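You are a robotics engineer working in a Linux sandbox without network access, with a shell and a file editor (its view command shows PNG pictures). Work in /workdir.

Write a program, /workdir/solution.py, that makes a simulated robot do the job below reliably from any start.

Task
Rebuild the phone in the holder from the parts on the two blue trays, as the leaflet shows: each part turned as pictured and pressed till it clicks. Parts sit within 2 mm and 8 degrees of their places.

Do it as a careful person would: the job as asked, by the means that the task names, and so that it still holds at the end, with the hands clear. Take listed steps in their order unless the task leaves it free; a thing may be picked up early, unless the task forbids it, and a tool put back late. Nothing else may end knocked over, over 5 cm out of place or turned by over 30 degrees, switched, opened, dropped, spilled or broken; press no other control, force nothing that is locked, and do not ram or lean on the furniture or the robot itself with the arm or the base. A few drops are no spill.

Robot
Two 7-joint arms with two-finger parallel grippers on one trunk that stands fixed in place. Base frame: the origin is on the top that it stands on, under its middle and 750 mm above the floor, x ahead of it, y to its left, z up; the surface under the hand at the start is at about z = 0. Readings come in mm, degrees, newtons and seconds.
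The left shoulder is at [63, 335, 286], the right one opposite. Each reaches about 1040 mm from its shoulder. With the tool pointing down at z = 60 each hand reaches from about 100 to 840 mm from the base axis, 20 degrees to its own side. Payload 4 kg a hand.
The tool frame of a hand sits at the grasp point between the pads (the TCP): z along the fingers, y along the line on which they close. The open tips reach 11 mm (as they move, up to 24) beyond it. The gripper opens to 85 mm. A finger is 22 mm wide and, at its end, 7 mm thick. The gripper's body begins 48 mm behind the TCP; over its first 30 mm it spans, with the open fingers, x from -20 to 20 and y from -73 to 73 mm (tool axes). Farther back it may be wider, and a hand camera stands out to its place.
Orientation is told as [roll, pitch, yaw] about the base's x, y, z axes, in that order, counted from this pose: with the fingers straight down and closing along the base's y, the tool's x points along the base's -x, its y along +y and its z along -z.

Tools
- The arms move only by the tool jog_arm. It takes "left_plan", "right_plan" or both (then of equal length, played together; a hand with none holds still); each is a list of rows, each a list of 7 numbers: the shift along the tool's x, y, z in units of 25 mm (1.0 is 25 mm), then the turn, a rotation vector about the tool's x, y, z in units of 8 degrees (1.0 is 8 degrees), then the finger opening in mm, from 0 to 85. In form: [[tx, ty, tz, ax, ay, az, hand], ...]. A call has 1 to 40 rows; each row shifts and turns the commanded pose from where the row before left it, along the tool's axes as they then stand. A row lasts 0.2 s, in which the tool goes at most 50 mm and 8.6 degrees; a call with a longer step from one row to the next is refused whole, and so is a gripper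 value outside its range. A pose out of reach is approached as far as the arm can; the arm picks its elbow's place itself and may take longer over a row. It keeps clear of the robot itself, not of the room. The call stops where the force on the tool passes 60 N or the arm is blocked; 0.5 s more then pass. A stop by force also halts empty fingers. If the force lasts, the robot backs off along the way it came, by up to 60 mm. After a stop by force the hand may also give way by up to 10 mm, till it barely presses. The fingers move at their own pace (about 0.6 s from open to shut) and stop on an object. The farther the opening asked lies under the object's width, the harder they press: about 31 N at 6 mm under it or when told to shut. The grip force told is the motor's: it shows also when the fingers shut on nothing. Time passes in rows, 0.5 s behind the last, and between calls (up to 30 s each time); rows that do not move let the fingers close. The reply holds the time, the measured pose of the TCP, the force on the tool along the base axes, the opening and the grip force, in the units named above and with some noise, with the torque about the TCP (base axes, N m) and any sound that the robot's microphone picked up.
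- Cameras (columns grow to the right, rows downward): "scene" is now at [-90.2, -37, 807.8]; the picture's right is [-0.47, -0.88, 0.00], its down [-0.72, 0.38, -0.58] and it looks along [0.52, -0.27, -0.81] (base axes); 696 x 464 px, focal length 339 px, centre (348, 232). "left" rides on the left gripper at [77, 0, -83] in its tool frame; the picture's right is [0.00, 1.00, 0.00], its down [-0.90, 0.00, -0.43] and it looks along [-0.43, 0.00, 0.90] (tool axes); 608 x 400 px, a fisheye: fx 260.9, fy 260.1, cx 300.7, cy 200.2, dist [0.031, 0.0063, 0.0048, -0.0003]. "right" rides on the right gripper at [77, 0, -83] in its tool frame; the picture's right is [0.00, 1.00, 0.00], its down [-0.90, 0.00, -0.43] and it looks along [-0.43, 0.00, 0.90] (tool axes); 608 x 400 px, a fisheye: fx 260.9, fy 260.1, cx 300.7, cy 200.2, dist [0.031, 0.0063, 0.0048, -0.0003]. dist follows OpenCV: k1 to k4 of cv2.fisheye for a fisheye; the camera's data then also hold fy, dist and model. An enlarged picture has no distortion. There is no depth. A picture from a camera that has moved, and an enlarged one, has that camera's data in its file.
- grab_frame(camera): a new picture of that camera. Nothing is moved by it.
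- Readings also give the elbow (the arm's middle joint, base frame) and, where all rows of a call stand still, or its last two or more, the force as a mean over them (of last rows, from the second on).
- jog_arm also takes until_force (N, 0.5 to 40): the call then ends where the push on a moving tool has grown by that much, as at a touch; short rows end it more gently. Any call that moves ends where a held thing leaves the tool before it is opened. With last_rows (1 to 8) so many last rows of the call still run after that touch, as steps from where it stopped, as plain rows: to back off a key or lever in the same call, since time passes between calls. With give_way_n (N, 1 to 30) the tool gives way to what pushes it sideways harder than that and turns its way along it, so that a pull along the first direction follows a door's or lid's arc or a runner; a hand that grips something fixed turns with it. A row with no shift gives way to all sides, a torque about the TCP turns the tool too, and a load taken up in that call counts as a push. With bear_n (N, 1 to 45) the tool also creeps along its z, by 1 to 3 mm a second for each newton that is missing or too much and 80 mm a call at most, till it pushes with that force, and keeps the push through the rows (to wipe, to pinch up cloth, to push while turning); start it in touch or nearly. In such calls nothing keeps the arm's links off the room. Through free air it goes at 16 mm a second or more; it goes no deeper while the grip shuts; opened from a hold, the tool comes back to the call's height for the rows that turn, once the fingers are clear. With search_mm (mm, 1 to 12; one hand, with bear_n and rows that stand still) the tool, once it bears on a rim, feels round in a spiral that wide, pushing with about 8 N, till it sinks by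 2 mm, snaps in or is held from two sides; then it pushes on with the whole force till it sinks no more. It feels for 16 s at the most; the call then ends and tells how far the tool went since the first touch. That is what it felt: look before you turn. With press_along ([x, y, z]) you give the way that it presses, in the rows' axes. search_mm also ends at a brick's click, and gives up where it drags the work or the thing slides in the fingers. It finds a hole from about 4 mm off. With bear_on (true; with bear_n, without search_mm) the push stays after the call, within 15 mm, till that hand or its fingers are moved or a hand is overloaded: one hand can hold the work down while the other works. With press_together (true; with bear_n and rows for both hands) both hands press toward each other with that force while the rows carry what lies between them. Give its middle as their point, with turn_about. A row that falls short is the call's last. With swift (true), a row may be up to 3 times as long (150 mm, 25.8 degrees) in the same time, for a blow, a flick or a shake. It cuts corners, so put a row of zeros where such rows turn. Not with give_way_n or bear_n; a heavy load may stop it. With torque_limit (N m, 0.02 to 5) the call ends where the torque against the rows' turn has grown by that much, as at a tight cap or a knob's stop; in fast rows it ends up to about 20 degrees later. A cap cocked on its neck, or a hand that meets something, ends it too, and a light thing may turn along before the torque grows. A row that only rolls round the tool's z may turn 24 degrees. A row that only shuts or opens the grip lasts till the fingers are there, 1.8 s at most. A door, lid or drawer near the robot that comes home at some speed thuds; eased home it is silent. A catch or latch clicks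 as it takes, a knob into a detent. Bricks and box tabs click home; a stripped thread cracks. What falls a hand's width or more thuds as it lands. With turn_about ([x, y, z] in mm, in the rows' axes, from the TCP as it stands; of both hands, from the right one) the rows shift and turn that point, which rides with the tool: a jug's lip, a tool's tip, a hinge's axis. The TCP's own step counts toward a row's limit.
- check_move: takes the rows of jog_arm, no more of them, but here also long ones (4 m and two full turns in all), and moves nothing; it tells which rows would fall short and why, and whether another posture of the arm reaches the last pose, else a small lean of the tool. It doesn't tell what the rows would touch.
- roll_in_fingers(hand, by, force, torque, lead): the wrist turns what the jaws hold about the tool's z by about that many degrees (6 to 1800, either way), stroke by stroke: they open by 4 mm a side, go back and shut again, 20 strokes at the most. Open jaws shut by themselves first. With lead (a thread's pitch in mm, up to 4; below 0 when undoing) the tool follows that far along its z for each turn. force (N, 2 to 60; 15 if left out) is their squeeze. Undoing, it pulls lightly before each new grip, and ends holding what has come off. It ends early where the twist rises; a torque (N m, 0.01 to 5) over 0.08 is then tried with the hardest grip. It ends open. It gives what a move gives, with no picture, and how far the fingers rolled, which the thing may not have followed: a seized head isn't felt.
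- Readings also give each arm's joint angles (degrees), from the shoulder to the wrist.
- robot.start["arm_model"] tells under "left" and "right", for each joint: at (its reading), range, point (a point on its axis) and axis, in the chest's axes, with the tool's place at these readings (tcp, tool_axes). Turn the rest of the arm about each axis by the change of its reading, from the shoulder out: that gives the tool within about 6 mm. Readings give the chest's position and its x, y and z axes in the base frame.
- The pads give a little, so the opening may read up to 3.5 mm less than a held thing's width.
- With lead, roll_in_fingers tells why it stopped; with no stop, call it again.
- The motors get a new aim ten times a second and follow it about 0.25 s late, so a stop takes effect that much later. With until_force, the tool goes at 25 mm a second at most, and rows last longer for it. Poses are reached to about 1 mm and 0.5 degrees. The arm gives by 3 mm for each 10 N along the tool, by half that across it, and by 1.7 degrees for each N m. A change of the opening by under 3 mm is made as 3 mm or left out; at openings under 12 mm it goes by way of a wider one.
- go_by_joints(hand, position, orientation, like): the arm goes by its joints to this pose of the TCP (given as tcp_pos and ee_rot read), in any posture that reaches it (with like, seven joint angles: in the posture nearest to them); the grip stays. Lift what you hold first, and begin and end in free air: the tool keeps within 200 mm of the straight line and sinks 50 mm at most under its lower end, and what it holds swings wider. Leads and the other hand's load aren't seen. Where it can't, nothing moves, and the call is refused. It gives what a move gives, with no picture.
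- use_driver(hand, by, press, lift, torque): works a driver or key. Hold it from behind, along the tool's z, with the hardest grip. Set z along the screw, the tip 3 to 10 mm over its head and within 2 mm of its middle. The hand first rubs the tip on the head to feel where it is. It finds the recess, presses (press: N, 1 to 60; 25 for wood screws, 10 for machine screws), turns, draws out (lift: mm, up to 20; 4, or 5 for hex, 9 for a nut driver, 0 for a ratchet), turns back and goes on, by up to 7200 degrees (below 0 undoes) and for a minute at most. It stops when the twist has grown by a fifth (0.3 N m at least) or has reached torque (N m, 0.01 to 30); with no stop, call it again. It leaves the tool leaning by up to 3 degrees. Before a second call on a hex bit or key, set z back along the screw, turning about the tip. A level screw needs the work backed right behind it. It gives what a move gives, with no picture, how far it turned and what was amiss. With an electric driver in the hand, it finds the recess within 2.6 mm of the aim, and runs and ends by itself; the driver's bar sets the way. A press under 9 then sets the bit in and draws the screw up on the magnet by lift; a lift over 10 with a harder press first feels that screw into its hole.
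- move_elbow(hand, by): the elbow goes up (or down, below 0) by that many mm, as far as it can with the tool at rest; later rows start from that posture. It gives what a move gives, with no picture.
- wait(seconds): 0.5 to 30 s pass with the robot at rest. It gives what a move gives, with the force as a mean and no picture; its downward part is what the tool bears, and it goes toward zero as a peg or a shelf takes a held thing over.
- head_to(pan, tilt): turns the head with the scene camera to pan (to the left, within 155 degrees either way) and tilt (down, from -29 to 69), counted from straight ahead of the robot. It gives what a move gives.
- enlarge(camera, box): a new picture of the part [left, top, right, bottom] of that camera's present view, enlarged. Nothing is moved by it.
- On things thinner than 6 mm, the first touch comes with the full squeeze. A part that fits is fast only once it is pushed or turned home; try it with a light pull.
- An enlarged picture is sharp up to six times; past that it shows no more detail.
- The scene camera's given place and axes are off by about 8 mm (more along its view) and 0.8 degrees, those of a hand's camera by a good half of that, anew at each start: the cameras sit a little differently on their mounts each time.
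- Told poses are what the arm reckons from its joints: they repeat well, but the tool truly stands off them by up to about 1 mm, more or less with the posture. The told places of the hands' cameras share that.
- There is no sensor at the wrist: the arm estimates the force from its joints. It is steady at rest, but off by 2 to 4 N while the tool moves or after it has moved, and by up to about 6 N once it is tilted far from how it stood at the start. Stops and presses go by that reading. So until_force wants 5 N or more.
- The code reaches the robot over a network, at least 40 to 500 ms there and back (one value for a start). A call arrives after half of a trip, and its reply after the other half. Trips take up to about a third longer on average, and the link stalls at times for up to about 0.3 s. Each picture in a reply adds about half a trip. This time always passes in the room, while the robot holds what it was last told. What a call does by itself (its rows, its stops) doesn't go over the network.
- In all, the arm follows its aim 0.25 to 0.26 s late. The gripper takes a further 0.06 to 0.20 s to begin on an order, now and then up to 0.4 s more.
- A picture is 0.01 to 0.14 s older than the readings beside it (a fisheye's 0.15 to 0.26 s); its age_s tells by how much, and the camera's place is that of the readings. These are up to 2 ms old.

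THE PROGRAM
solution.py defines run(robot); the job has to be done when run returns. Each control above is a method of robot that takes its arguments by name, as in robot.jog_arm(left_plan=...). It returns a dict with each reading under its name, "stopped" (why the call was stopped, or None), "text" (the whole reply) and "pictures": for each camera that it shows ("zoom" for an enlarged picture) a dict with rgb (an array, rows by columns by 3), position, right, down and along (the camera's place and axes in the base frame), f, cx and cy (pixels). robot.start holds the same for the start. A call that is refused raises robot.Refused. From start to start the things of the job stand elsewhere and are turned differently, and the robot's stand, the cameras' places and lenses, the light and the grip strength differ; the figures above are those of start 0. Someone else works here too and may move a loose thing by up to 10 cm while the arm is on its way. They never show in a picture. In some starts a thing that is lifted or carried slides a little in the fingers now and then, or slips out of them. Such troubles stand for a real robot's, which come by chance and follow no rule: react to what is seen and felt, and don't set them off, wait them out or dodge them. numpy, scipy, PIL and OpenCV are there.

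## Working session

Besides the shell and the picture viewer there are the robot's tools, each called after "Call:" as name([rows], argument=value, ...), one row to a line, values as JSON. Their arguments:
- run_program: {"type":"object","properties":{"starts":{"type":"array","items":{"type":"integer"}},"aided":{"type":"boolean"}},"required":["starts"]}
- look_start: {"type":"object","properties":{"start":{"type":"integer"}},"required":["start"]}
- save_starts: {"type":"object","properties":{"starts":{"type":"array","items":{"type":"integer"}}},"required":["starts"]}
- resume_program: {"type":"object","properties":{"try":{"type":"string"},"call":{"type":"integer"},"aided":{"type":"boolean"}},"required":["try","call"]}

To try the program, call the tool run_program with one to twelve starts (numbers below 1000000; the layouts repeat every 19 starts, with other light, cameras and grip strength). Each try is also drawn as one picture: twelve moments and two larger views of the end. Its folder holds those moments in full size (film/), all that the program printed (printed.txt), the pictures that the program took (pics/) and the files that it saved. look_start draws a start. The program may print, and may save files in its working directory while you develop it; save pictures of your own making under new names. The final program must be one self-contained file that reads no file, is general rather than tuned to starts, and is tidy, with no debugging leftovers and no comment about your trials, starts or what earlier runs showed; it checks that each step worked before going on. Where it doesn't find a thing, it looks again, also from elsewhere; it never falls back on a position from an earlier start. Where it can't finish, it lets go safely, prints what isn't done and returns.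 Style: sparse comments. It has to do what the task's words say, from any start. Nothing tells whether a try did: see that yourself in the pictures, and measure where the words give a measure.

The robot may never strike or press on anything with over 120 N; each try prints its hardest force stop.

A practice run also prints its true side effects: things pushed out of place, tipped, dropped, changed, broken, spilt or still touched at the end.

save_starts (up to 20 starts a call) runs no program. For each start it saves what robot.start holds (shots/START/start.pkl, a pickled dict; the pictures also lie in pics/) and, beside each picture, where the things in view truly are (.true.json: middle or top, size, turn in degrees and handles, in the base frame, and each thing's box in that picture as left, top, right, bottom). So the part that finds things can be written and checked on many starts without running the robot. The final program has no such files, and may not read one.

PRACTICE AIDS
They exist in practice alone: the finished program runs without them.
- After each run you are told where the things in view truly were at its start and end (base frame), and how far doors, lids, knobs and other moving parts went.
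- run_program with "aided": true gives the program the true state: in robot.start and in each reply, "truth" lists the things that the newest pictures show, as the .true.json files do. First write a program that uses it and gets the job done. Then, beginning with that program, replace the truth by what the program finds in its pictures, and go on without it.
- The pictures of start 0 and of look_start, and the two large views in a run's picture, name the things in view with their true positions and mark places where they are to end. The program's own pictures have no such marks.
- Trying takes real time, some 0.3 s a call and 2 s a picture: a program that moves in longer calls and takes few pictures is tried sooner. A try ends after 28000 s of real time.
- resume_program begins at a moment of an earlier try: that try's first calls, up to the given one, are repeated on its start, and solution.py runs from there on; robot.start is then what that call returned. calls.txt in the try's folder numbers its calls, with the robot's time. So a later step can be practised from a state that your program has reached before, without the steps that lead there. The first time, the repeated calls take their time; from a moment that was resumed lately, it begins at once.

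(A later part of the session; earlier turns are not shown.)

```bash
cd /workdir && cat dev.py exp.py build.sh tmp/plan.py cl.sh sm.py
```

```text
# ---- development hooks ----
import pickle, sys, time
np.set_printoptions(precision=2, suppress=True, linewidth=220)
_out, _print = open('log.txt', 'w'), print
def print(*a):
    _print(*a, file=_out, flush=True)
    if sys._getframe(1).f_code.co_name in ('install', 'run', 'work') and not str(a[0]).startswith(('==', 'mounts', '{')) and 'on purpose' not in str(a[0]): _print(str(a[0]).replace('arm was stopped ', '')[:70], *a[1:])
LOG = {'views': [], 'fits': []}
STATE = {'part': '', 'job': None, 'n': 0, 'max': 12, 'drop': None}
def _who():
    f = sys._getframe(2)
    while f.f_code.co_name.startswith('<'): f = f.f_back
    return f.f_code.co_name
def _truth(arm):
    for t in arm.reply.get('truth') or []: STATE.setdefault('truth', {})[t['name']] = t
_look, _fit, _play, _install, _run = Arm.look, fit, Arm.play, Job.install, run
def look(self, point, reach):
    v = _look(self, point, reach); v.index = len(LOG['views'])
    LOG['views'].append(dict(tag=STATE['part'] + ' ' + _who(), side=self.side, tcp=self.tcp, width=self.width, camera=v.camera, focal=v.focal, centre=v.centre, point=point, reach=reach, jpg=cv2.imencode('.png', v.rgb)[1]))
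    return v
def fit(views, shape, guess, doubt, reach=0.0, swing=0.0, screens=(), **kw):
    s = _fit(views, shape, guess, doubt, reach, swing, screens, **kw); who = _who(); i = getattr(views[0], 'index', -1)
    if who == 'fitted': return s
    if who != 'calibrate' and not (who == 'watch_phone' and reach):
        LOG['fits'].append(dict(who=who, view=i, shape=(shape.slabs, shape.frame), slabs=shape.slabs, guess=guess, doubt=doubt, reach=reach, swing=swing, screens=[(a.slabs, b, c) for a, b, c in (*views[0].screens, *screens)], place=s.place, share=s.share))
        if who in ('recognise', 'find_trays', 'find_phone'): print(f'   v{i} {who} at {s.place[:3,3]} yaw {yaw_of(s.place):.1f} tilt {tilt_of(s.place):.1f} share {s.share:.2f}')
        else: print(f'   v{i} {who} d {difference(guess, s.place)} z {s.place[2,3]:.2f} share {s.share:.2f} n {s.count}')
    return s
_recognise = recognise
def recognise(views, aspect, spot, reach):
    out = _recognise(views, aspect, spot, reach); i = views[0].index
    for q, place in out[:2]:
        LOG['fits'].append(dict(who='recognise', view=i, swing=aspect.swing, shape=(aspect.whole.slabs, aspect.whole.frame), slabs=aspect.whole.slabs, screens=[], place=place, share=q))
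    return out
def play(self, poses, **o):
    f = sys._getframe(1); who = f.f_code.co_name; who2 = f.f_back.f_code.co_name
    if STATE['drop'] is not None and who2 == 'lay' and who == 'go' and f.f_locals['step'] == 15:
        k = max(1, int(len(poses) * STATE['drop'])); STATE['drop'] = None
        _play(self, poses[:k]); op = self.opening; self.opening = op + 9; _play(self, poses[k:k + 2] or poses[-1:]); self.opening = op; _play(self, [self.sent] * 2)
        print('DROPPED at', self.tips[:3, 3]); return 'dropped on purpose'
    st = _play(self, poses, **o); r = self.reply
    extra = [l for l in r['text'].split('\n') if not l.startswith(('time', 'left', 'right', 'chest', 'head', 'truth')) and 'as much as was asked' not in l]
    if who != 'go' or extra or st:
        print(f"{r['time']:.0f} {self.side[0]} {who2}.{who} tips {self.tips[:3,3]} F {self.reading('wrist_force')} w {self.width} {self.reading('gripper_force')} {'STOP' if st else ''} {str(extra or '')[:300]}")
    return st
def _wrap(name, after):
    old = getattr(Job, name)
    def new(self, *a):
        t = time.process_time(); out = old(self, *a); after(self, out, time.process_time() - t, *a); return out
    setattr(Job, name, new)
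def _p(place): return f'{place[:3, 3]} yaw {yaw_of(place):.1f} tilt {tilt_of(place):.1f}'
def _planned(self, ok, t, part):
    g = self.grasp
    key = ok and (self.arm.side, g.axis, int(g.shift), g.lean, round(g.roll), g.direct, part.name)
    if key != STATE.get('key'): print('  grasp', key, f'ov {self.bench.overlap(g, part.place, 0.7):.2f}' if ok else '', self.arm.reading('joint angles').round(), f'{t:.1f}s')
    STATE['key'] = key
def _located(self, ok, t, part):
    d = difference(self.bench.seat(part), part.place)
    if np.hypot(*d[:2]) < 15: print('  OFF', ok, d[[0, 1, 5]], 'level', round(self.bench.phone[2, 3], 2))
    elif not ok: print('  not located', _p(part.place))
def _inspected(self, finds, t, part, spot, cross):
    print('  INSPECT', spot[:2], f'v{len(LOG["views"]) - 2}', ' | '.join(f'{q:.2f} s{a.swing} {pl[:3, 3].round()} t{tilt_of(pl):.0f}' for q, a, pl in sorted(finds, key=rank, reverse=True)[:3]), f'{t:.1f}s')
    tr = (self.robot.grab_frame(camera=self.arm.side).get('truth') or []) if 'truth' in self.robot.start else []
    for t in tr:
        if t['name'] == part.name: print('    truth', t['centre'], t.get('yaw'), t.get('tilt'))
_wrap('search', lambda self, out, t, part: print('  FOUND', f's{part.swing}', _p(part.place)))
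_wrap('right', lambda self, out, t, part, held: print('  RIGHTED', self.grasp.righting(), part.place[:3, 3], self.arm.reading('joint angles').round(), f'{t:.1f}s'))
_wrap('plan_fetch', _planned); _wrap('plan_press', _planned); _wrap('locate', _located); _wrap('inspect', _inspected)
_wrap('free', lambda self, out, t, part: print('  FREED to', _p(part.place), [k for k in part.failures if k[0] in ('push', 'draw') and part.failures[k]]))
def _count(name):
    old = getattr(Job, name)
    def new(self, *a):
        print(name.upper()); STATE['n'] += 1
        if STATE['n'] > STATE['max']: raise SystemError('dev stop')
        return old(self, *a)
    setattr(Job, name, new)
_count('search')
def install(self, part):
    STATE['part'], STATE['job'] = part.name, self; b = self.bench; STATE['n'] = 0
    if not b.done: print('mounts', [a.mount[:3, 3] for a in self.arms], 'phone', _p(b.phone), 'trays', [_p(t.place) for t in b.trays])
    print('==', part.name)
    if 'drops' in STATE: STATE['drop'] = STATE['drops'](part)
    _install(self, part)
    STATE.setdefault('times', []).append(round(self.arm.reply['time']))
Arm.look, Arm.play, Job.install = look, play, install
def run(robot):
    try: _run(robot)
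    except SystemError as e: print(e)
    finally:
        pickle.dump(LOG, open('log.pkl', 'wb')); print('times', STATE.get('times'))
CYCLES, SKIP = 2, ('main board', 'slim battery', 'board cover', 'teal back cover')
class _Home(Exception): pass
_take0, _lay0 = Job.take, Job.lay
def _take(self, part):
    if self.grasp.direct and not STATE['due']: raise _Home
    return _take0(self, part)
def _lay(self, part, held):
    if not (STATE['due'] and self.grasp.direct): return _lay0(self, part, held)
    STATE['due'] = False; arm, b, rng = self.arm, self.bench, STATE['rng']
    arm.go(raised(arm.aim, CARRY - FOOT), step=10)
    start, end = arm.aim, self.grasp.on(at_height(b.seat(part), CARRY)); way = arm.chain.between(start, end, 0.7, 0.3); good = []
    for k, tool in enumerate(way[25:], 25):
        at = tool @ held; c = at[None, :3, 3]
        under, near = b.ground(c, part, 0.8)[0], b.ground(c, part, 0.3 * part.size.min())[0]
        if near - under > 4.5: good += [k] * int(near - under)
    k = rng.choice(good) if good else len(way) // 2
    arm.go(way[k], step=15); print('DROPPED at', (arm.tcp @ held)[:3, 3]); arm.grip(arm.width + 8)
    part.place = levelled(way[min(k + 15, len(way) - 1)] @ held)
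    raise Trouble('dropped on purpose')
Job.take, Job.lay = _take, _lay
def _work(self):
    STATE['rng'] = np.random.default_rng(int(self.robot.start['pictures']['scene']['rgb'][::7, ::7].sum())); STATE['max'] = 7
    self.prepare()
    for part in list(self.bench.todo):
        for k in range(CYCLES * (part.name not in SKIP)):
            STATE['due'] = True
            try: self.install(part); break
            except _Home: print('HOME')
            except (Lost, SystemError) as e: print('LOST', e); _print('LOST', part.name, e); self.let_go(); part.aspect = part.aspects[0]; break
Job.work = _work
_spots0 = Job.spots
def _spots(self, part, last):
    for k, s in enumerate(_spots0(self, part, last)):
        if k < 1: yield s
    for k in range(2): yield last + STATE['rng'].normal(0, 10, 3)
Job.spots = _spots
#!/bin/sh
cd /workdir
python - "$@" <<'P'
import glob,sys
s='\n\n'.join(open(f).read().strip('\n')+'\n' for f in sorted(glob.glob('src/*.py')))
open('final.py','w').write(s)
open('solution.py','w').write(s+''.join(open(f).read() for f in sys.argv[1:]))
P
import pickle,json,sys,time
exec(open('final.py').read()); np.set_printoptions(precision=0,suppress=True,linewidth=200)
H=pickle.load(open('tmp/holders.pkl','rb'))
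def truth(k):
    T={}
    for c in ('scene','left','right'):
        for t in json.load(open(f'shots/{k%19}/pics/000_{c}.true.json'))['things']: T[t['name']]=t
    return T
def seg(p,q):
    return np.linspace(p,q,12)
def body(arm,q):
    T,P,_=arm.chain.forward(q); return np.vstack([seg(P[1]*[1,1,0],P[1]),seg(P[1],P[3]),seg(P[3],P[5]),seg(P[5],apply(T,[0,0,-40])),apply(T,[[60,0,-90],[0,40,-50],[0,-40,-50]])])
class R:
    class Refused(Exception): pass
    def __init__(s,k): s.start=pickle.load(open(f'shots/{k}/start.pkl','rb')); s.q={a:np.array(s.start[f'{a}_joint angles']) for a in ('left','right')}; s.swings=0; s.gap=1e9; s.mast=1e9; s.ey=1e9
    def grab_frame(s,camera): return s.start
    def rep(s):
        r={'stopped':None,'text':''}
        for a in s.job.arms:
            T=a.chain.forward(s.q[a.side])[0]; r.update({f'{a.side}_tcp_pos':T[:3,3],f'{a.side}_ee_rot':Rotation.from_matrix(T[:3,:3]@DOWN).as_euler('xyz',degrees=True),f'{a.side}_joint angles':s.q[a.side],f'{a.side}_gripper_width':a.opening})
        return r
    def check(s):
        A,B=(body(a,s.q[a.side]) for a in s.job.arms); s.gap=min(s.gap,np.linalg.norm(A[:,None]-B,axis=2).min()); s.mast=min(s.mast,np.hypot(*np.vstack([A,B])[:,:2].T).min()); s.ey=min(s.ey,B[12:,1].min())
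    def go_by_joints(s,hand,position,orientation,like):
        q0=s.q[hand]; s.swings+=1
        for t in np.linspace(0,1,8):
            s.q[hand]=q0+t*(np.array(like)-q0)
            if s.swings>2: s.check()
        return s.rep()
    def jog_arm(s,**kw):
        a=[a for a in s.job.arms if a.side+'_plan' in kw][0]; T=a.sent
        for row in kw[a.side+'_plan']:
            T=nudged(T,np.array(row[:6])*np.repeat([25,8],3)); q=a.chain.follow(s.q[a.side],T,rounds=6)
            if q is None or (q<a.chain.limits[0]).any() or (q>a.chain.limits[1]).any(): print('LIMIT',q,T[:3,3]); raise Trouble('limit')
            s.q[a.side]=q; s.check()
        return s.rep()

def setup(k):
    r=R(k); b=Bench(); j=r.job=Job(r,b); T=truth(k); b.phone=pose((297,round((H[k][1,3])/50)*50+1,0),yaw=-90) if k!=16 else pose((247,-299,0),yaw=-90)
    j.spread(b.phone)
    for tray in b.trays:
        A=np.array([p.home[1:] for p in tray.parts],float); B=np.array([T[p.name]['centre'][:2] for p in tray.parts],float)
        yaw=np.median([T[p.name]['yaw'] for p in tray.parts if p.period==360]); Rr=turn([0,0,yaw])[:2,:2]
        tray.move(pose((*(B-A@Rr.T).mean(0),0),yaw=yaw))
    return r,j,b
if __name__=='__main__':
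  for k in map(int,sys.argv[1:] or range(19)):
    r,j,b=setup(k); out=[]; t0=time.time()
    while b.todo:
        p=b.todo[0]; n=r.swings
        try:
            if not j.plan_fetch(p): raise Trouble('no fetch')
            g=j.grasp; g.arm=j.arm; g.arm.go(g.on(p.place),g.on(at_height(p.place,CARRY)),g.on(at_height(b.seat(p),CARRY)),g.on(b.seat(p)),g.on(raised(b.seat(p),15))); p.place=b.seat(p); m=r.swings; j.plan_press(p); g2=j.grasp; g2.arm=j.arm
            out.append(f"{g.arm.side[0]}{round(yaw_of(g.tips))}{'/%d'%g.lean if g.lean else ''}{'*'*(m-n)}"+('' if g2.arm is g.arm and np.allclose(g2.tips,g.tips) else f'>{g2.arm.side[0]}{g2.lean}')+'+'*(r.swings-m))
        except Trouble as e: out.append('FAIL:'+p.name+str(e)[-12:])
        b.tick_off()
    print(k,b.phone[:2,3],' '.join(out),f'gap {r.gap:.0f} mast {r.mast:.0f} wall {r.ey-b.phone[1,3]+545:.0f} t {time.time()-t0:.0f}',flush=True)
#!/bin/sh
# cl.sh RUN FROM [TO]: compact log between parts
f=$(ls runs/$1*/log.txt 2>/dev/null || ls runs/$1*/printed.txt)
awk -v a="== $2" -v b="== ${3:-zzz}" 'index($0,a)==1{p=1} index($0,b)==1{p=0} p' $f | grep -v '^$' | grep -v 'press.grip' | grep -v 'n 0$' | awk '!(/recognise/ && $NF<0.40)' | sed -E 's/ +/ /g; s/\[ /[/g; s/ \]/]/g; s/watch_phone/ph/; s/watch_surroundings/sur/; s/recognise at/rec/; s/ share / s/; s/; the commanded pose is now the measured one//g; s/ F \[[^]]*\]//' | cut -c1-140
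import sys,glob,re
for run in sys.argv[1].split(','):
    txt=open(glob.glob(f'runs/{run}*')[0]+'/log.txt').read()
    for sec in txt.split('\n== ')[1:]:
        name=sec.split('\n')[0]
        if len(sys.argv)>2 and not any(name.startswith(a) for a in sys.argv[2:]): continue
        out=[]; last=None
        for l in sec.split('\n')[1:]:
            l=re.sub(r' +',' ',l.strip()).replace('[ ','[').replace(' ]',']')
            if l.startswith('INSPECT'):
                m=re.search(r'(v\d+) (\S+) (s\d+)',l); out.append(' '.join(m.groups()) if m else 'nothing'); continue
            l=re.sub(r'(\d+\.\d*)',lambda m:str(round(float(m.group(1)))),l)
            if l.startswith('FOUND'): out.append('F'+l.split(' ',2)[2].replace(' yaw ',' y').replace(' tilt ',' t'))
            elif l.startswith('truth'):
                if l!=last: out.append('T'+l[5:].replace(',',''))
                last=l
            elif l.startswith('grasp') and out: out.append('g'+re.sub(r", '[a-z ]*'\).*",')',l[5:]).replace(' ','').replace("'",'').replace('True','D').replace('False','').split('[')[0].replace('right','r').replace('left','l'))
            elif l.startswith('FREED'): out.append('FREE'+l[8:].split(' yaw')[0]+''.join(re.findall('push|draw',l)[-1:]))
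            elif l.startswith('RIGHTED'): out.append('RIGHT'+''.join(re.findall(r'\((-?\d+)\)',l)[-1:]))
            elif 'trying again' in l and 'purpose' not in l: out.append('!'+l.split(': ',1)[1][4:].replace("arm didn't arrive (stopped in ",'').split(';')[0][:60])
            elif l.startswith('HOME'): out.append('HOME')
            elif l.startswith(('LOST','STOP')): out.append(l[:50])
            elif 'heard' in l and 'snap' in l: out.append('SNAP')
            elif 'heard' in l: out.append(l.split('heard')[1][:20])
        if len(out)>1: print(f'{run[-2:]} {name}:',' | '.join(out)[:1100])
```

```bash
cd /workdir && ./build.sh dev.py && (timeout 560 python tmp/plan.py 0 1 2 3 4 5 6 7 8 > tmp/plan_a.txt 2>&1 & timeout 560 python tmp/plan.py 9 10 11 12 13 14 15 16 17 18 > tmp/plan_b.txt 2>&1; wait); cat tmp/plan_a.txt tmp/plan_b.txt
```

```text
0 [ 297. -349.] r0 r0 r0 r90/-9>r0 r90 l90* l0/2 l-90 l-90 r90/-4*>r-6 r90>l0 l90 r0/-12>r0 r90/-2+ gap 110 mast 150 wall 175 t 9
1 [297. 101.] r180 r180 l180 l-90* l90* l90 l180 r90 r90 r90 l90* r90 r90 l90 gap 103 mast 116 wall 100 t 8
2 [297.  51.] r0 r0 r0 r90 r90 r90 r0 r-90* r90/-9*>r0 r90 r90 r90 r90 l90* gap 106 mast 118 wall 152 t 6
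3 [ 297. -349.] r180 r180 r180 r90 r90 l90 l180/-2 l-90* l-90 r90/-4*>r-6 r90>l0 l90 r0/-2>r0 r90/-2 gap 118 mast 107 wall 175 t 7
4 [ 297. -349.] r180 r180 r180 r90/-6>r0 r90 l90 l180/-2 l-90* l-90 r90/-4*>r-6 r90>l0 l90 r0/-9>r0 r90/-2 gap 132 mast 111 wall 175 t 7
5 [297.  51.] r180 r180 r180 r90 r90 r90 r180 r90 r90 r90 r90 r90 r90 r90 gap 132 mast 117 wall 152 t 5
6 [297. -49.] l0 l0 r0 r90 r90 r90 r0 r-90* r-90 r-90 r-90/2*>r0 r-90 r-90 l90* gap 150 mast 119 wall 172 t 7
7 [297. -49.] l180 l180 l180 l-90* r90* r90 r180 r-90 r-90 r-90* l90* l90 l90 r90/-9>r0 gap 129 mast 148 wall 172 t 7
8 [297.  51.] l180 l180 l180 l-90* r90* r90 r180 r-90 r-90 r-90* l90* r90 r90 l90* gap 118 mast 159 wall 157 t 8
9 [297. -49.] r0 r0 r0 r90 r90 r90 r0 r-90* r-90 r-90/2>r0 l90* l90 l90 r90/-15>r0 gap 122 mast 114 wall 170 t 7
10 [ 297. -349.] r180 l180/-9>r0 r180 r90 r90 l90 l180/-2 l-90* l-90 r90/-4*>r-6 r90>l0 l90 r90/-12>r0 r90/-2 gap 100 mast 95 wall 175 t 10
11 [297. -49.] r0 r0 r0 r90 r90 r90 r0 r-90* r-90 r-90/2>r0 l90* l90 l90 l90/-2>l0 gap 128 mast 164 wall 175 t 5
12 [297.   1.] r180 r180 r180 r90 r90 r90 r180 r-90 r90* r90 r90 r90 r90 r90 gap 107 mast 111 wall 175 t 6
13 [297. -49.] l0 l0 l0/-2>l0 l-90 r90* r90 r0 r-90* r-90 r90* l90 l90 l90 r90/-2>r0 gap 127 mast 120 wall 172 t 5
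14 [ 297. -349.] r180 r180 r180 r90/-2>r0 r90 l90 l180/-2 l-90* l-90 r90/-4*>r-6 r90>l0 l90 r0/-9>r0 r90/-2 gap 117 mast 108 wall 175 t 6
15 [ 297. -349.] r0 r0 r0 r90/-9>r0 r90 l90* l0/2 l-90 l-90 r90/-4*>r-6 r90>l0 l90 r0/-9*>r0 r90/-2 gap 110 mast 152 wall 160 t 9
16 [ 247. -299.] r0>r2 l0 l0 r90/-6>l0 l90 l90>l-2 l0/6>l9 l-90* l-90 r90/-15*>l0 r90/-9>l0 l90 r90/-18>l0 r90/-12>l0 gap 95 mast 122 wall 134 t 14
17 [297. -49.] l0 l0 l0 l-90 l-90 l-90 l180 l90* r90 r90 l90 l90 l90 l90 gap 148 mast 127 wall 172 t 6
LIMIT [ 64.  73.  -1.  20.   1.  87. -68.] [ 371. -315.   81.]
18 [297. -99.] l0 l0 l0 l-90 l-90 l-90 l180 l90* l90/-2>l0 FAIL:slim batterylimit l90 l90 l90 r90 gap 186 mast 125 wall 170 t 7
```

```bash
cd /workdir && ./build.sh dev.py
```

```text
(no output)
```

Call:
run_program(starts=[60,73,65])

```text
start 60: the program ran to its end; ended at 645 s after 393 calls; force stops 0; side effects: none; picture: runs/035_start60/film.png
truly, at the start (base frame, mm): rear camera middle [360.0, -105.0, 16.0], turned -101.0 degrees; earpiece middle [349.0, -166.0, 15.0], turned -101.0 degrees; front camera middle [338.0, -225.0, 16.0], turned -101.0 degrees; main board middle [246.0, -501.0, 15.0], turned -60.0 degrees; shield can middle [305.0, -95.0, 14.0], turned -101.0 degrees; charging board middle [292.0, -155.0, 16.0], turned -101.0 degrees; loudspeaker middle [283.0, -215.0, 16.0], turned -101.0 degrees; sim reader middle [250.0, -84.0, 15.0], turned -101.0 degrees; vibration motor middle [239.0, -145.0, 15.0], turned -101.0 degrees; slim battery middle [290.0, -565.0, 16.0], turned -60.0 degrees; flex strip middle [212.0, -610.0, 15.0], turned -60.0 degrees; board cover middle [173.0, -543.0, 15.0], turned -60.0 degrees; port bracket middle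 [228.0, -204.0, 15.0], turned -101.0 degrees; teal back cover middle [292.0, -657.0, 16.0], turned -60.0 degrees; phone leaflet middle [543.0, -397.0, 133.0], turned -84.0 degrees; thumb nut middle [387.0, -4.0, 14.0], turned -90.0 degrees
truly, at the end (base frame, mm): rear camera middle [351.0, -336.0, 20.0], turned -89.0 degrees; earpiece middle [351.0, -356.0, 19.0], turned -90.0 degrees; front camera middle [351.0, -369.0, 20.0], turned -90.0 degrees; main board middle [327.0, -350.0, 19.0], turned -90.0 degrees; shield can middle [332.0, -340.0, 21.0], turned -90.0 degrees; charging board middle [246.0, -340.0, 20.0], turned -90.0 degrees; loudspeaker middle [248.0, -366.0, 20.0], turned -90.0 degrees; sim reader middle [296.0, -328.0, 19.0], turned -90.0 degrees; vibration motor middle [267.0, -328.0, 19.0], turned -91.0 degrees; slim battery middle [284.0, -356.0, 20.0], turned -90.0 degrees; flex strip middle [283.0, -346.0, 21.0], turned -90.0 degrees; board cover middle [327.0, -350.0, 22.0], turned -90.0 degrees; port bracket middle [251.0, -340.0, 22.0], turned -91.0 degrees; teal back cover middle [298.0, -350.0, 22.0], turned -89.0 degrees; press leaflet middle [557.0, 280.0, 133.0], turned -90.0 degrees; yellow buffer middle [386.0, 50.0, 12.0], turned -90.0 degrees
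The phone is rebuilt.
times [84, 117, 154, 201, 236, 277, 320, 370, 410, 460, 511, 548, 597, 640]

start 73: the program ran to its end; ended at 867 s after 437 calls; force stops 0; side effects: none; picture: runs/035_start73/film.png
truly, at the start (base frame, mm): rear camera middle [275.0, -60.0, 16.0], turned -88.0 degrees; earpiece middle [278.0, -122.0, 15.0], turned -88.0 degrees; front camera middle [280.0, -182.0, 16.0], turned -88.0 degrees; main board middle [235.0, -490.0, 15.0], turned -104.0 degrees; shield can middle [219.0, -62.0, 14.0], turned -88.0 degrees; charging board middle [220.0, -124.0, 16.0], turned -88.0 degrees; loudspeaker middle [224.0, -184.0, 16.0], turned -88.0 degrees; sim reader middle [164.0, -64.0, 15.0], turned -88.0 degrees; vibration motor middle [166.0, -126.0, 15.0], turned -88.0 degrees; slim battery middle [223.0, -566.0, 16.0], turned -104.0 degrees; flex strip middle [135.0, -545.0, 15.0], turned -104.0 degrees; board cover middle [153.0, -470.0, 15.0], turned -104.0 degrees; port bracket middle [168.0, -186.0, 15.0], turned -88.0 degrees; teal back cover middle [161.0, -634.0, 16.0], turned -104.0 degrees; phone leaflet middle [505.0, -401.0, 133.0], turned -99.0 degrees; thumb nut middle [336.0, 46.0, 14.0], turned -90.0 degrees
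truly, at the end (base frame, mm): rear camera middle [301.0, -287.0, 20.0], turned -90.0 degrees; earpiece middle [301.0, -307.0, 19.0], turned -90.0 degrees; front camera middle [301.0, -319.0, 20.0], turned -89.0 degrees; main board middle [276.0, -300.0, 19.0], turned -90.0 degrees; shield can middle [282.0, -290.0, 21.0], turned -90.0 degrees; charging board middle [196.0, -290.0, 20.0], turned -90.0 degrees; loudspeaker middle [198.0, -316.0, 20.0], turned -90.0 degrees; sim reader middle [245.0, -278.0, 19.0], turned -90.0 degrees; vibration motor middle [217.0, -278.0, 19.0], turned -91.0 degrees; slim battery middle [233.0, -307.0, 20.0], turned -90.0 degrees; flex strip middle [233.0, -296.0, 21.0], turned -91.0 degrees; board cover middle [276.0, -300.0, 22.0], turned -90.0 degrees; port bracket middle [200.0, -290.0, 22.0], turned -90.0 degrees; teal back cover middle [248.0, -300.0, 22.0], turned -90.0 degrees; press leaflet middle [507.0, 330.0, 133.0], turned -90.0 degrees; phone leaflet middle [505.0, -401.0, 133.0], turned -99.0 degrees
slim battery: the right arm didn't arrive (stopped in row 9 (right han
The phone is rebuilt.
times [91, 136, 181, 241, 287, 332, 379, 425, 465, 624, 683, 723, 790, 861]

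start 65: the program ran to its end; ended at 805 s after 380 calls; force stops 0; side effects: none; picture: runs/035_start65/film.png
truly, at the start (base frame, mm): rear camera middle [339.0, 272.0, 16.0], turned -97.0 degrees; earpiece middle [332.0, 211.0, 15.0], turned -97.0 degrees; front camera middle [324.0, 151.0, 16.0], turned -97.0 degrees; main board middle [290.0, -107.0, 15.0], turned -95.0 degrees; shield can middle [284.0, 279.0, 14.0], turned -97.0 degrees; charging board middle [274.0, 218.0, 16.0], turned -97.0 degrees; loudspeaker middle [269.0, 158.0, 16.0], turned -97.0 degrees; sim reader middle [228.0, 286.0, 15.0], turned -97.0 degrees; vibration motor middle [220.0, 225.0, 15.0], turned -97.0 degrees; slim battery middle [290.0, -184.0, 16.0], turned -95.0 degrees; flex strip middle [200.0, -177.0, 15.0], turned -95.0 degrees; board cover middle [207.0, -100.0, 15.0], turned -95.0 degrees; port bracket middle [213.0, 165.0, 15.0], turned -97.0 degrees; teal back cover middle [240.0, -261.0, 16.0], turned -95.0 degrees; phone leaflet middle [564.0, 97.0, 133.0], turned -94.0 degrees; large blue kitting tray middle [242.0, -183.0, 9.0], turned -95.0 degrees
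truly, at the end (base frame, mm): rear camera middle [351.0, 64.0, 20.0], turned -90.0 degrees; earpiece middle [351.0, 44.0, 19.0], turned -90.0 degrees; front camera middle [351.0, 31.0, 20.0], turned -89.0 degrees; main board middle [326.0, 50.0, 19.0], turned -90.0 degrees; shield can middle [331.0, 60.0, 21.0], turned -90.0 degrees; charging board middle [246.0, 60.0, 20.0], turned -91.0 degrees; loudspeaker middle [248.0, 34.0, 20.0], turned -90.0 degrees; sim reader middle [295.0, 72.0, 19.0], turned -90.0 degrees; vibration motor middle [267.0, 72.0, 19.0], turned -95.0 degrees; slim battery middle [283.0, 44.0, 20.0], turned -90.0 degrees; flex strip middle [283.0, 54.0, 21.0], turned -89.0 degrees; board cover middle [326.0, 50.0, 22.0], turned -90.0 degrees; port bracket middle [250.0, 60.0, 22.0], turned -90.0 degrees; teal back cover middle [298.0, 50.0, 22.0], turned -90.0 degrees; press leaflet middle [556.0, 680.0, 133.0], turned -90.0 degrees; yellow buffer middle [386.0, 450.0, 12.0], turned -90.0 degrees
The phone is rebuilt.
times [92, 139, 185, 248, 310, 356, 403, 455, 503, 559, 619, 674, 733, 798]
```

View /workdir/runs/035_start73/film.png

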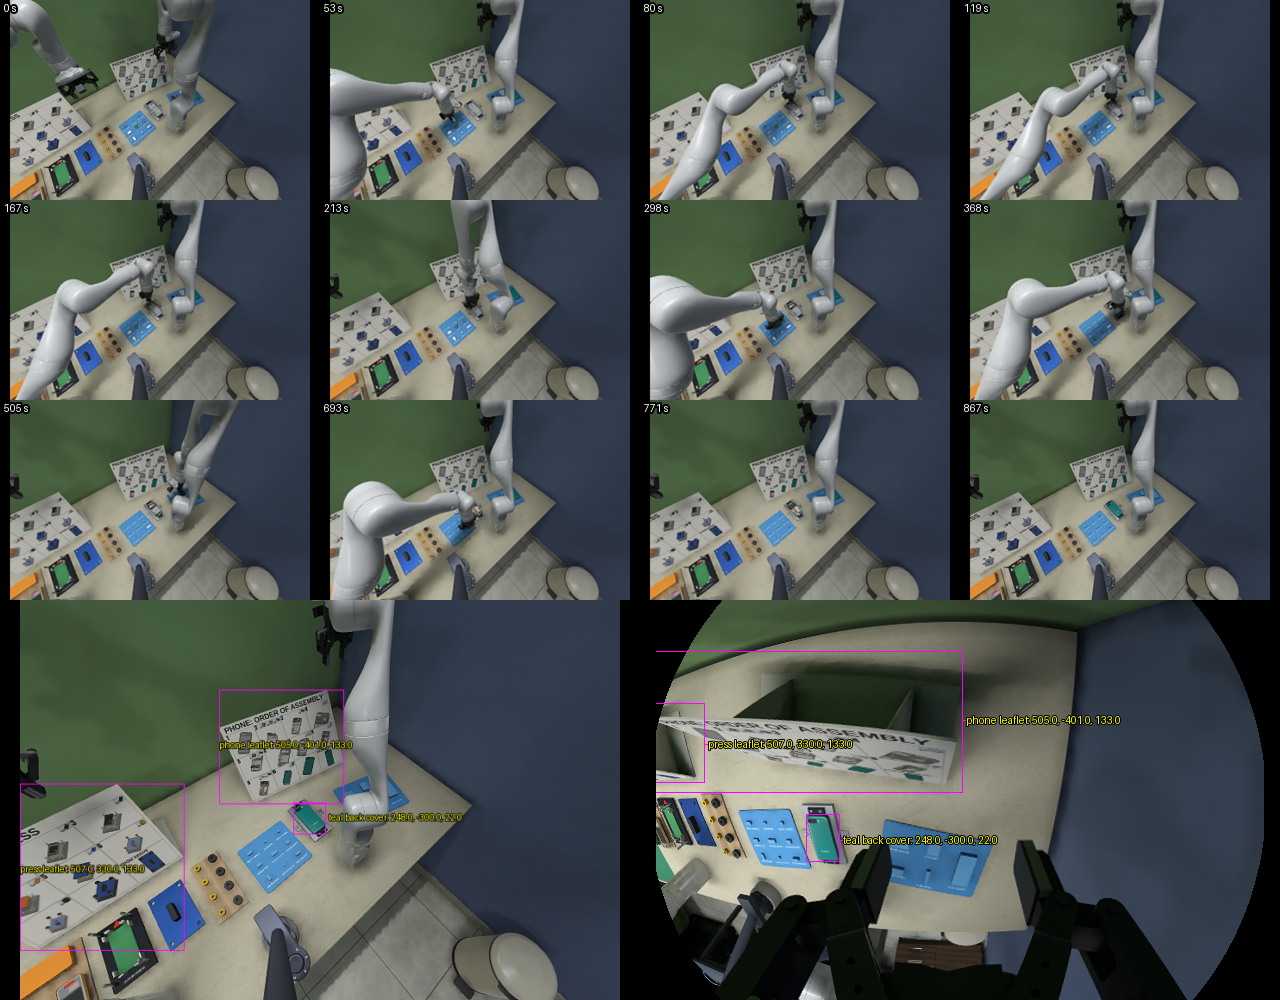

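```bash
cd /workdir && cp -r src src_035 && ./cl.sh 035_start73 slim flex; python sm.py 035_start73
```

```text
== slim battery
 grasp ('right', 0, 3, -15, 0, True, 'slim battery') ov 1.90 [-33. 29. 18. 123. 1. 41. 36.] 0.8s
 v50 locate d [-0.47 0.81 -0.02 -0.24 -0.25 1.59] z 12.98 s0.71 n 654
484 r take.lower tips [220.79 -565.73 7.53] w 46.5 0.2 STOP 
 v51 take d [0. 0.23 0.38 -0.12 -0.02 -0.09] z 13.13 s0.67 n 654
493 r take.grip tips [220.74 -565.45 16.2] w 39.9 17.1 
497 r lay.go tips [263.22 -466.49 33.98] w 33.2 0.0 STOP ['stopped in row 9 (right hand): the held thing left the tool']
slim battery: the right arm didn't arrive (stopped in row 9 (right hand): the held thing left the tool); trying again
498 r let_go.grip tips [263.27 -466.18 34.44] w 38.5 0.0 
 not located [266.13 -466.95 31.25] yaw -98.8 tilt 0.0
SEARCH
 v52 survey d [0.94 -0.95 0.91 -0.61 -0.05 -0.21] z 0.91 s0.49 n 558
 INSPECT [266.13 -466.95] v52 0.82 s0 [265. -487. 10.] t11 | 0.18 s0 [267. -482. 18.] t12 | 0.07 s0 [238. -484. 14.] t16 18.5s
 FOUND s0 [265.11 -486.57 10.18] yaw -100.2 tilt 11.3
 grasp ('right', 0, 0, 10, 0, False, 'slim battery') ov 3.15 [-28. 20. 10. 137. -7. 23. 34.] 3.4s
537 r take.lower tips [269.09 -487.59 4.98] w 44.4 0.1 STOP 
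 v54 take d [0.74 0.72 -0.03 -0.11 0.13 0.48] z 9.31 s0.81 n 654
543 r take.grip tips [270.14 -488.69 9.95] w 39.9 18.8 
552 r lay.lower tips [227.27 -567.21 13.98] w 39.9 19.3 STOP 
553 r lay.grip tips [227.2 -567.19 14.4] w 43.0 0.0 
 grasp ('right', 0, 3, -21, 0, True, 'slim battery') ov 1.44 [-37. 32. 10. 118. 8. 48. 26.] 1.1s
 v55 locate d [0.02 -0.03 -0.25 -0.24 -0.2 1.42] z 12.75 s0.68 n 654
564 r take.lower tips [219.25 -565.07 8.5] w 45.8 0.1 STOP 
 v56 take d [-0.11 0.16 0.1 -0.15 -0.05 0.06] z 13.06 s0.64 n 654
571 r take.grip tips [219.18 -564.95 17.77] w 39.9 17.2 
 v57 lay d [-0.41 -1.35 0.2 -0.88 0.94 -0.47] z 31.65 s0.54 n 614
 v57 ph d [-0.05 0.25 -0.1 0.58 0.06 -0.16] z -0.35 s0.68 n 1120
 v58 lay d [-0.38 -1.42 0.09 -0.73 1.01 -0.49] z 24.54 s0.53 n 612
 v58 ph d [-0.04 -0. -0.14 0.21 0. -0.06] z -0.41 s0.67 n 1385
585 r lay.lower tips [230.58 -306.77 25.36] w 39.9 16.8 STOP 
588 r lay.lower tips [230.71 -307.05 24.39] w 39.9 16.1 STOP 
592 r lay.lower tips [232.38 -307.77 24.16] w 39.9 16.7 STOP 
593 r lay.grip tips [232.53 -307.77 24.45] w 43.0 0.1 
 grasp ('left', 0, 3, 0, 0, True, 'slim battery') ov 0.24 [74. 60. -2. 49. 2. 71. -75.] 0.2s
 v59 locate d [0.51 -0.09 -0.08 -0.56 -0.58 0.93] z 18.26 s0.64 n 654
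 v59 ph d [-0.06 -0.06 -0.08 0.24 0.27 -0.01] z -1.29 s0.64 n 2167
 v59 locate d [0.01 -0.03 -0.07 -0.11 -0.26 0.03] z 18.19 s0.64 n 654
 v59 locate d [1.05 1.97 0.85 0.14 -0.86 0.87] z 18.24 s0.63 n 654
 OFF True [1.06 1.77 0.96] level -1.21
612 l press.lower tips [236.24 -307.84 23.16] w 0.0 18.5 STOP 
614 l install.press tips [236.29 -308.08 23.16] w 0.0 19.1 
615 l press.slide tips [234.3 -306.24 22.46] w 0.0 18.9 
618 l press.lower tips [234.06 -306.64 22.46] w 0.0 18.8 STOP 
623 l press.lower tips [233.86 -306.5 21.26] w 0.0 21.8 STOP ['heard: snap']
73 slim battery: !right row 9 (right hand): the held thing left the tool | v52 0.82 s0 | F[265 -487 10] y-100 t11 | g(r,0,0,10,0,) | g(r,0,3,-21,0,D) | g(l,0,3,0,0,D) | SNAP
```

```bash
cd /workdir && ./build.sh dev.py exp.py
```

```text
(no output)
```

Call:
run_program(starts=[9], aided=true)

```text
start 9: the program ran to its end; ended at 3155 s after 1023 calls; force stops 0; side effects: none; picture: runs/036_start9/film.png
truly, at the start (base frame, mm): rear camera middle [243.0, 171.0, 16.0], turned -75.0 degrees; earpiece middle [259.0, 111.0, 15.0], turned -75.0 degrees; front camera middle [274.0, 53.0, 16.0], turned -75.0 degrees; main board middle [304.0, -229.0, 15.0], turned -105.0 degrees; shield can middle [189.0, 157.0, 14.0], turned -75.0 degrees; charging board middle [203.0, 96.0, 16.0], turned -75.0 degrees; loudspeaker middle [220.0, 39.0, 16.0], turned -75.0 degrees; sim reader middle [135.0, 143.0, 15.0], turned -75.0 degrees; vibration motor middle [151.0, 83.0, 15.0], turned -75.0 degrees; slim battery middle [290.0, -305.0, 16.0], turned -105.0 degrees; flex strip middle [203.0, -282.0, 15.0], turned -105.0 degrees; board cover middle [223.0, -207.0, 15.0], turned -105.0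 degrees; port bracket middle [166.0, 25.0, 15.0], turned -75.0 degrees; teal back cover middle [227.0, -372.0, 16.0], turned -105.0 degrees; phone leaflet middle [550.0, 42.0, 133.0], turned -98.0 degrees; large blue kitting tray middle [243.0, -295.0, 9.0], turned -105.0 degrees
truly, at the end (base frame, mm): 
earpiece: the arm finds no room to turn the earpiece over; trying agai
earpiece: the arm finds no room to turn the earpiece over; trying agai
earpiece: the arm finds no room to turn the earpiece over; trying agai
earpiece: the arm finds no room to turn the earpiece over; trying agai
earpiece: the arm finds no room to turn the earpiece over; trying agai
earpiece: the arm finds no room to turn the earpiece over; trying agai
LOST earpiece dev stop
LOST front camera the front camera isn't to be found
rear camera: the arm finds no room to turn the rear camera over; tryin
rear camera: the arm finds no room to turn the rear camera over; tryin
rear camera: the arm finds no room to turn the rear camera over; tryin
rear camera: the arm finds no room to turn the rear camera over; tryin
rear camera: the arm finds no room to turn the rear camera over; tryin
rear camera: the arm finds no room to turn the rear camera over; tryin
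rear camera: the arm finds no room to turn the rear camera over; tryin
LOST rear camera dev stop
LOST shield can the shield can isn't to be found
LOST charging board the charging board isn't to be found
loudspeaker: the arm finds no room to turn the loudspeaker over; tryin
loudspeaker: the arm finds no room to turn the loudspeaker over; tryin
loudspeaker: the arm finds no room to turn the loudspeaker over; tryin
loudspeaker: the arm finds no room to turn the loudspeaker over; tryin
loudspeaker: the arm finds no room to turn the loudspeaker over; tryin
loudspeaker: the arm finds no room to turn the loudspeaker over; tryin
loudspeaker: the arm finds no room to turn the loudspeaker over; tryin
LOST loudspeaker dev stop
LOST vibration motor the vibration motor lies where the fingers can't get at it
sim reader: the fingers missed the sim reader; trying again
sim reader: the arm finds no room to turn the sim reader over; trying 
sim reader: the arm finds no room to turn the sim reader over; trying 
sim reader: the arm finds no room to turn the sim reader over; trying 
LOST sim reader the sim reader isn't to be found
flex strip: the left arm didn't arrive (it fell short); trying again
The phone is rebuilt.
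times None
```

```bash
cd /workdir && python sm.py 036_start9
```

```text
t9 earpiece: v7 0.67 s180 | T [333 31 2] -75 180 | F[333 30 0] y-74 t0 | g(r,1,0,-28,0,) | RIGHT96 | v10 0.63 s180 | T [424 19 2] -51 180 | F[425 18 1] y-51 t7 | g(l,0,0,-28,0,) | !arm finds no room to turn the earpiece over | v13 0.67 s180 | F[424 17 0] y-50 t0 | g(l,1,0,-28,0,) | !arm finds no room to turn the earpiece over | v16 0.68 s180 | F[425 17 0] y-48 t0 | g(l,1,8,-28,0,) | !arm finds no room to turn the earpiece over | v19 0.68 s180 | F[424 18 0] y-49 t0 | g(l,1,-8,-28,0,) | !arm finds no room to turn the earpiece over | v22 0.72 s180 | T [425 19 2] -50 180 | F[424 18 0] y-50 t0 | g(l,1,0,-38,0,) | !arm finds no room to turn the earpiece over | v25 0.72 s180 | F[425 18 0] y-50 t0 | g(l,1,8,-38,0,) | !arm finds no room to turn the earpiece over | LOST dev stop
t9 front camera: v30 0.22 s180 | T [323 41 3] 16 0 | v32 0.19 s180 | v36 0.19 s180 | v38 0.15 s0 | LOST the front camera isn't to be found
t9 rear camera: v42 0.63 s180 | T [322 72 3] -86 180 | F[321 71 0] y94 t0 | g(l,0,0,-28,0,) | !arm finds no room to turn the rear camera over | v45 0.78 s180 | F[321 72 0] y94 t0 | g(l,0,-8,-28,0,) | !arm finds no room to turn the rear camera over | v48 0.79 s180 | T [320 72 3] -86 180 | F[319 71 0] y93 t0 | g(l,0,0,-28,0,) | !arm finds no room to turn the rear camera over | v51 0.78 s180 | F[319 71 0] y93 t0 | g(l,0,-8,-28,0,) | !arm finds no room to turn the rear camera over | v54 0.77 s180 | T [319 71 3] -86 180 | F[318 71 0] y94 t0 | g(l,0,0,-28,0,) | !arm finds no room to turn the rear camera over | v57 0.76 s180 | T [318 71 3] -86 180 | F[317 70 0] y94 t0 | g(l,0,-8,-28,0,) | !arm finds no room to turn the rear camera over | v60 0.76 s180 | F[316 70 0] y94 t0 | g(l,0,0,-38,0,) | !arm finds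 no room to turn the rear camera over | LOST dev stop
t9 shield can: v65 0.22 s90 | v67 0.24 s90 | v71 0.18 s0 | v73 0.16 s0 | LOST the shield can isn't to be found
t9 charging board: v77 0.54 s0 | F[237 34 12] y-80 t53 | g | FREE [239 39 12]push | v79 0.27 s0 | v81 0.29 s0 | v85 0.32 s0 | v87 0.33 s0 | v89 0.34 s0 | v91 0.26 s0 | LOST the charging board isn't to be found
t9 loudspeaker: v95 0.55 s180 | F[227 7 5] y110 t0 | g(r,1,0,-28,0,) | !arm finds no room to turn the loudspeaker over | v98 0.62 s180 | F[226 10 5] y110 t0 | g(r,1,-4,-38,0,) | !arm finds no room to turn the loudspeaker over | v101 0.66 s180 | F[226 9 5] y110 t0 | g(r,1,0,-28,0,) | !arm finds no room to turn the loudspeaker over | v104 0.64 s180 | F[226 10 5] y110 t0 | g(r,1,-8,-38,0,) | !arm finds no room to turn the loudspeaker over | v107 0.68 s180 | F[226 10 5] y110 t0 | g(r,1,-4,-38,0,) | !arm finds no room to turn the loudspeaker over | v110 0.64 s180 | F[226 9 5] y109 t0 | g(r,1,0,-28,0,) | !arm finds no room to turn the loudspeaker over | v113 0.66 s180 | F[227 9 5] y108 t0 | g(r,1,0,-38,0,) | !arm finds no room to turn the loudspeaker over | LOST dev stop
t9 vibration motor: v118 0.47 s180 | v120 0.77 s180 | F[208 32 5] y-75 t0 | g | LOST the vibration motor lies where the fingers ca
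t9 sim reader: v124 0.56 s180 | F[286 -1 7] y-93 t19 | g(l,1,0,-28,8,) | !fingers missed the sim reader | v127 0.54 s180 | F[288 -1 5] y-97 t20 | g(l,1,-4,-38,-8,) | !arm finds no room to turn the sim reader over | v130 0.48 s180 | v132 0.26 s180 | F[296 0 8] y-93 t0 | g(l,1,-8,-28,0,) | !arm finds no room to turn the sim reader over | v135 0.37 s180 | v137 0.25 s90 | v141 0.33 s90 | v143 0.35 s180 | v145 0.55 s180 | F[296 -0 8] y-94 t0 | g(l,1,8,-28,0,) | !arm finds no room to turn the sim reader over | v148 0.38 s180 | v150 0.28 s90 | v154 0.31 s180 | v156 0.32 s180 | v158 0.27 s180 | LOST the sim reader isn't to be found
t9 flex strip: v161 0.89 s0 | F[202 -282 13] y-105 t0 | v164 0.75 s0 | F[245 -208 14] y-105 t14 | g(l,0,29,-10,0,) | !left arm didn't arrive (it fell short) | v167 0.83 s0 | F[214 -271 11] y-16 t12 | g(l,0,-29,-10,0,) | g(l,0,29,0,0,D) | HOME
t9 flex strip: v173 0.72 s0 | F[224 -243 9] y-94 t39 | g | FREE [227 -243 9]push | v175 0.85 s0 | F[224 -244 5] y-99 t0 | g(l,0,29,0,0,) | g(l,0,29,9,0,D) | HOME
t9 port bracket: v181 0.77 s0 | F[227 -29 18] y-120 t19 | g(l,1,4,-10,-6,) | g(l,0,0,0,0,D) | HOME
t9 port bracket: v187 0.89 s0 | F[197 -3 3] y-100 t12 | g(l,0,-4,-10,0,) | g(l,0,0,9,0,D) | HOME
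```

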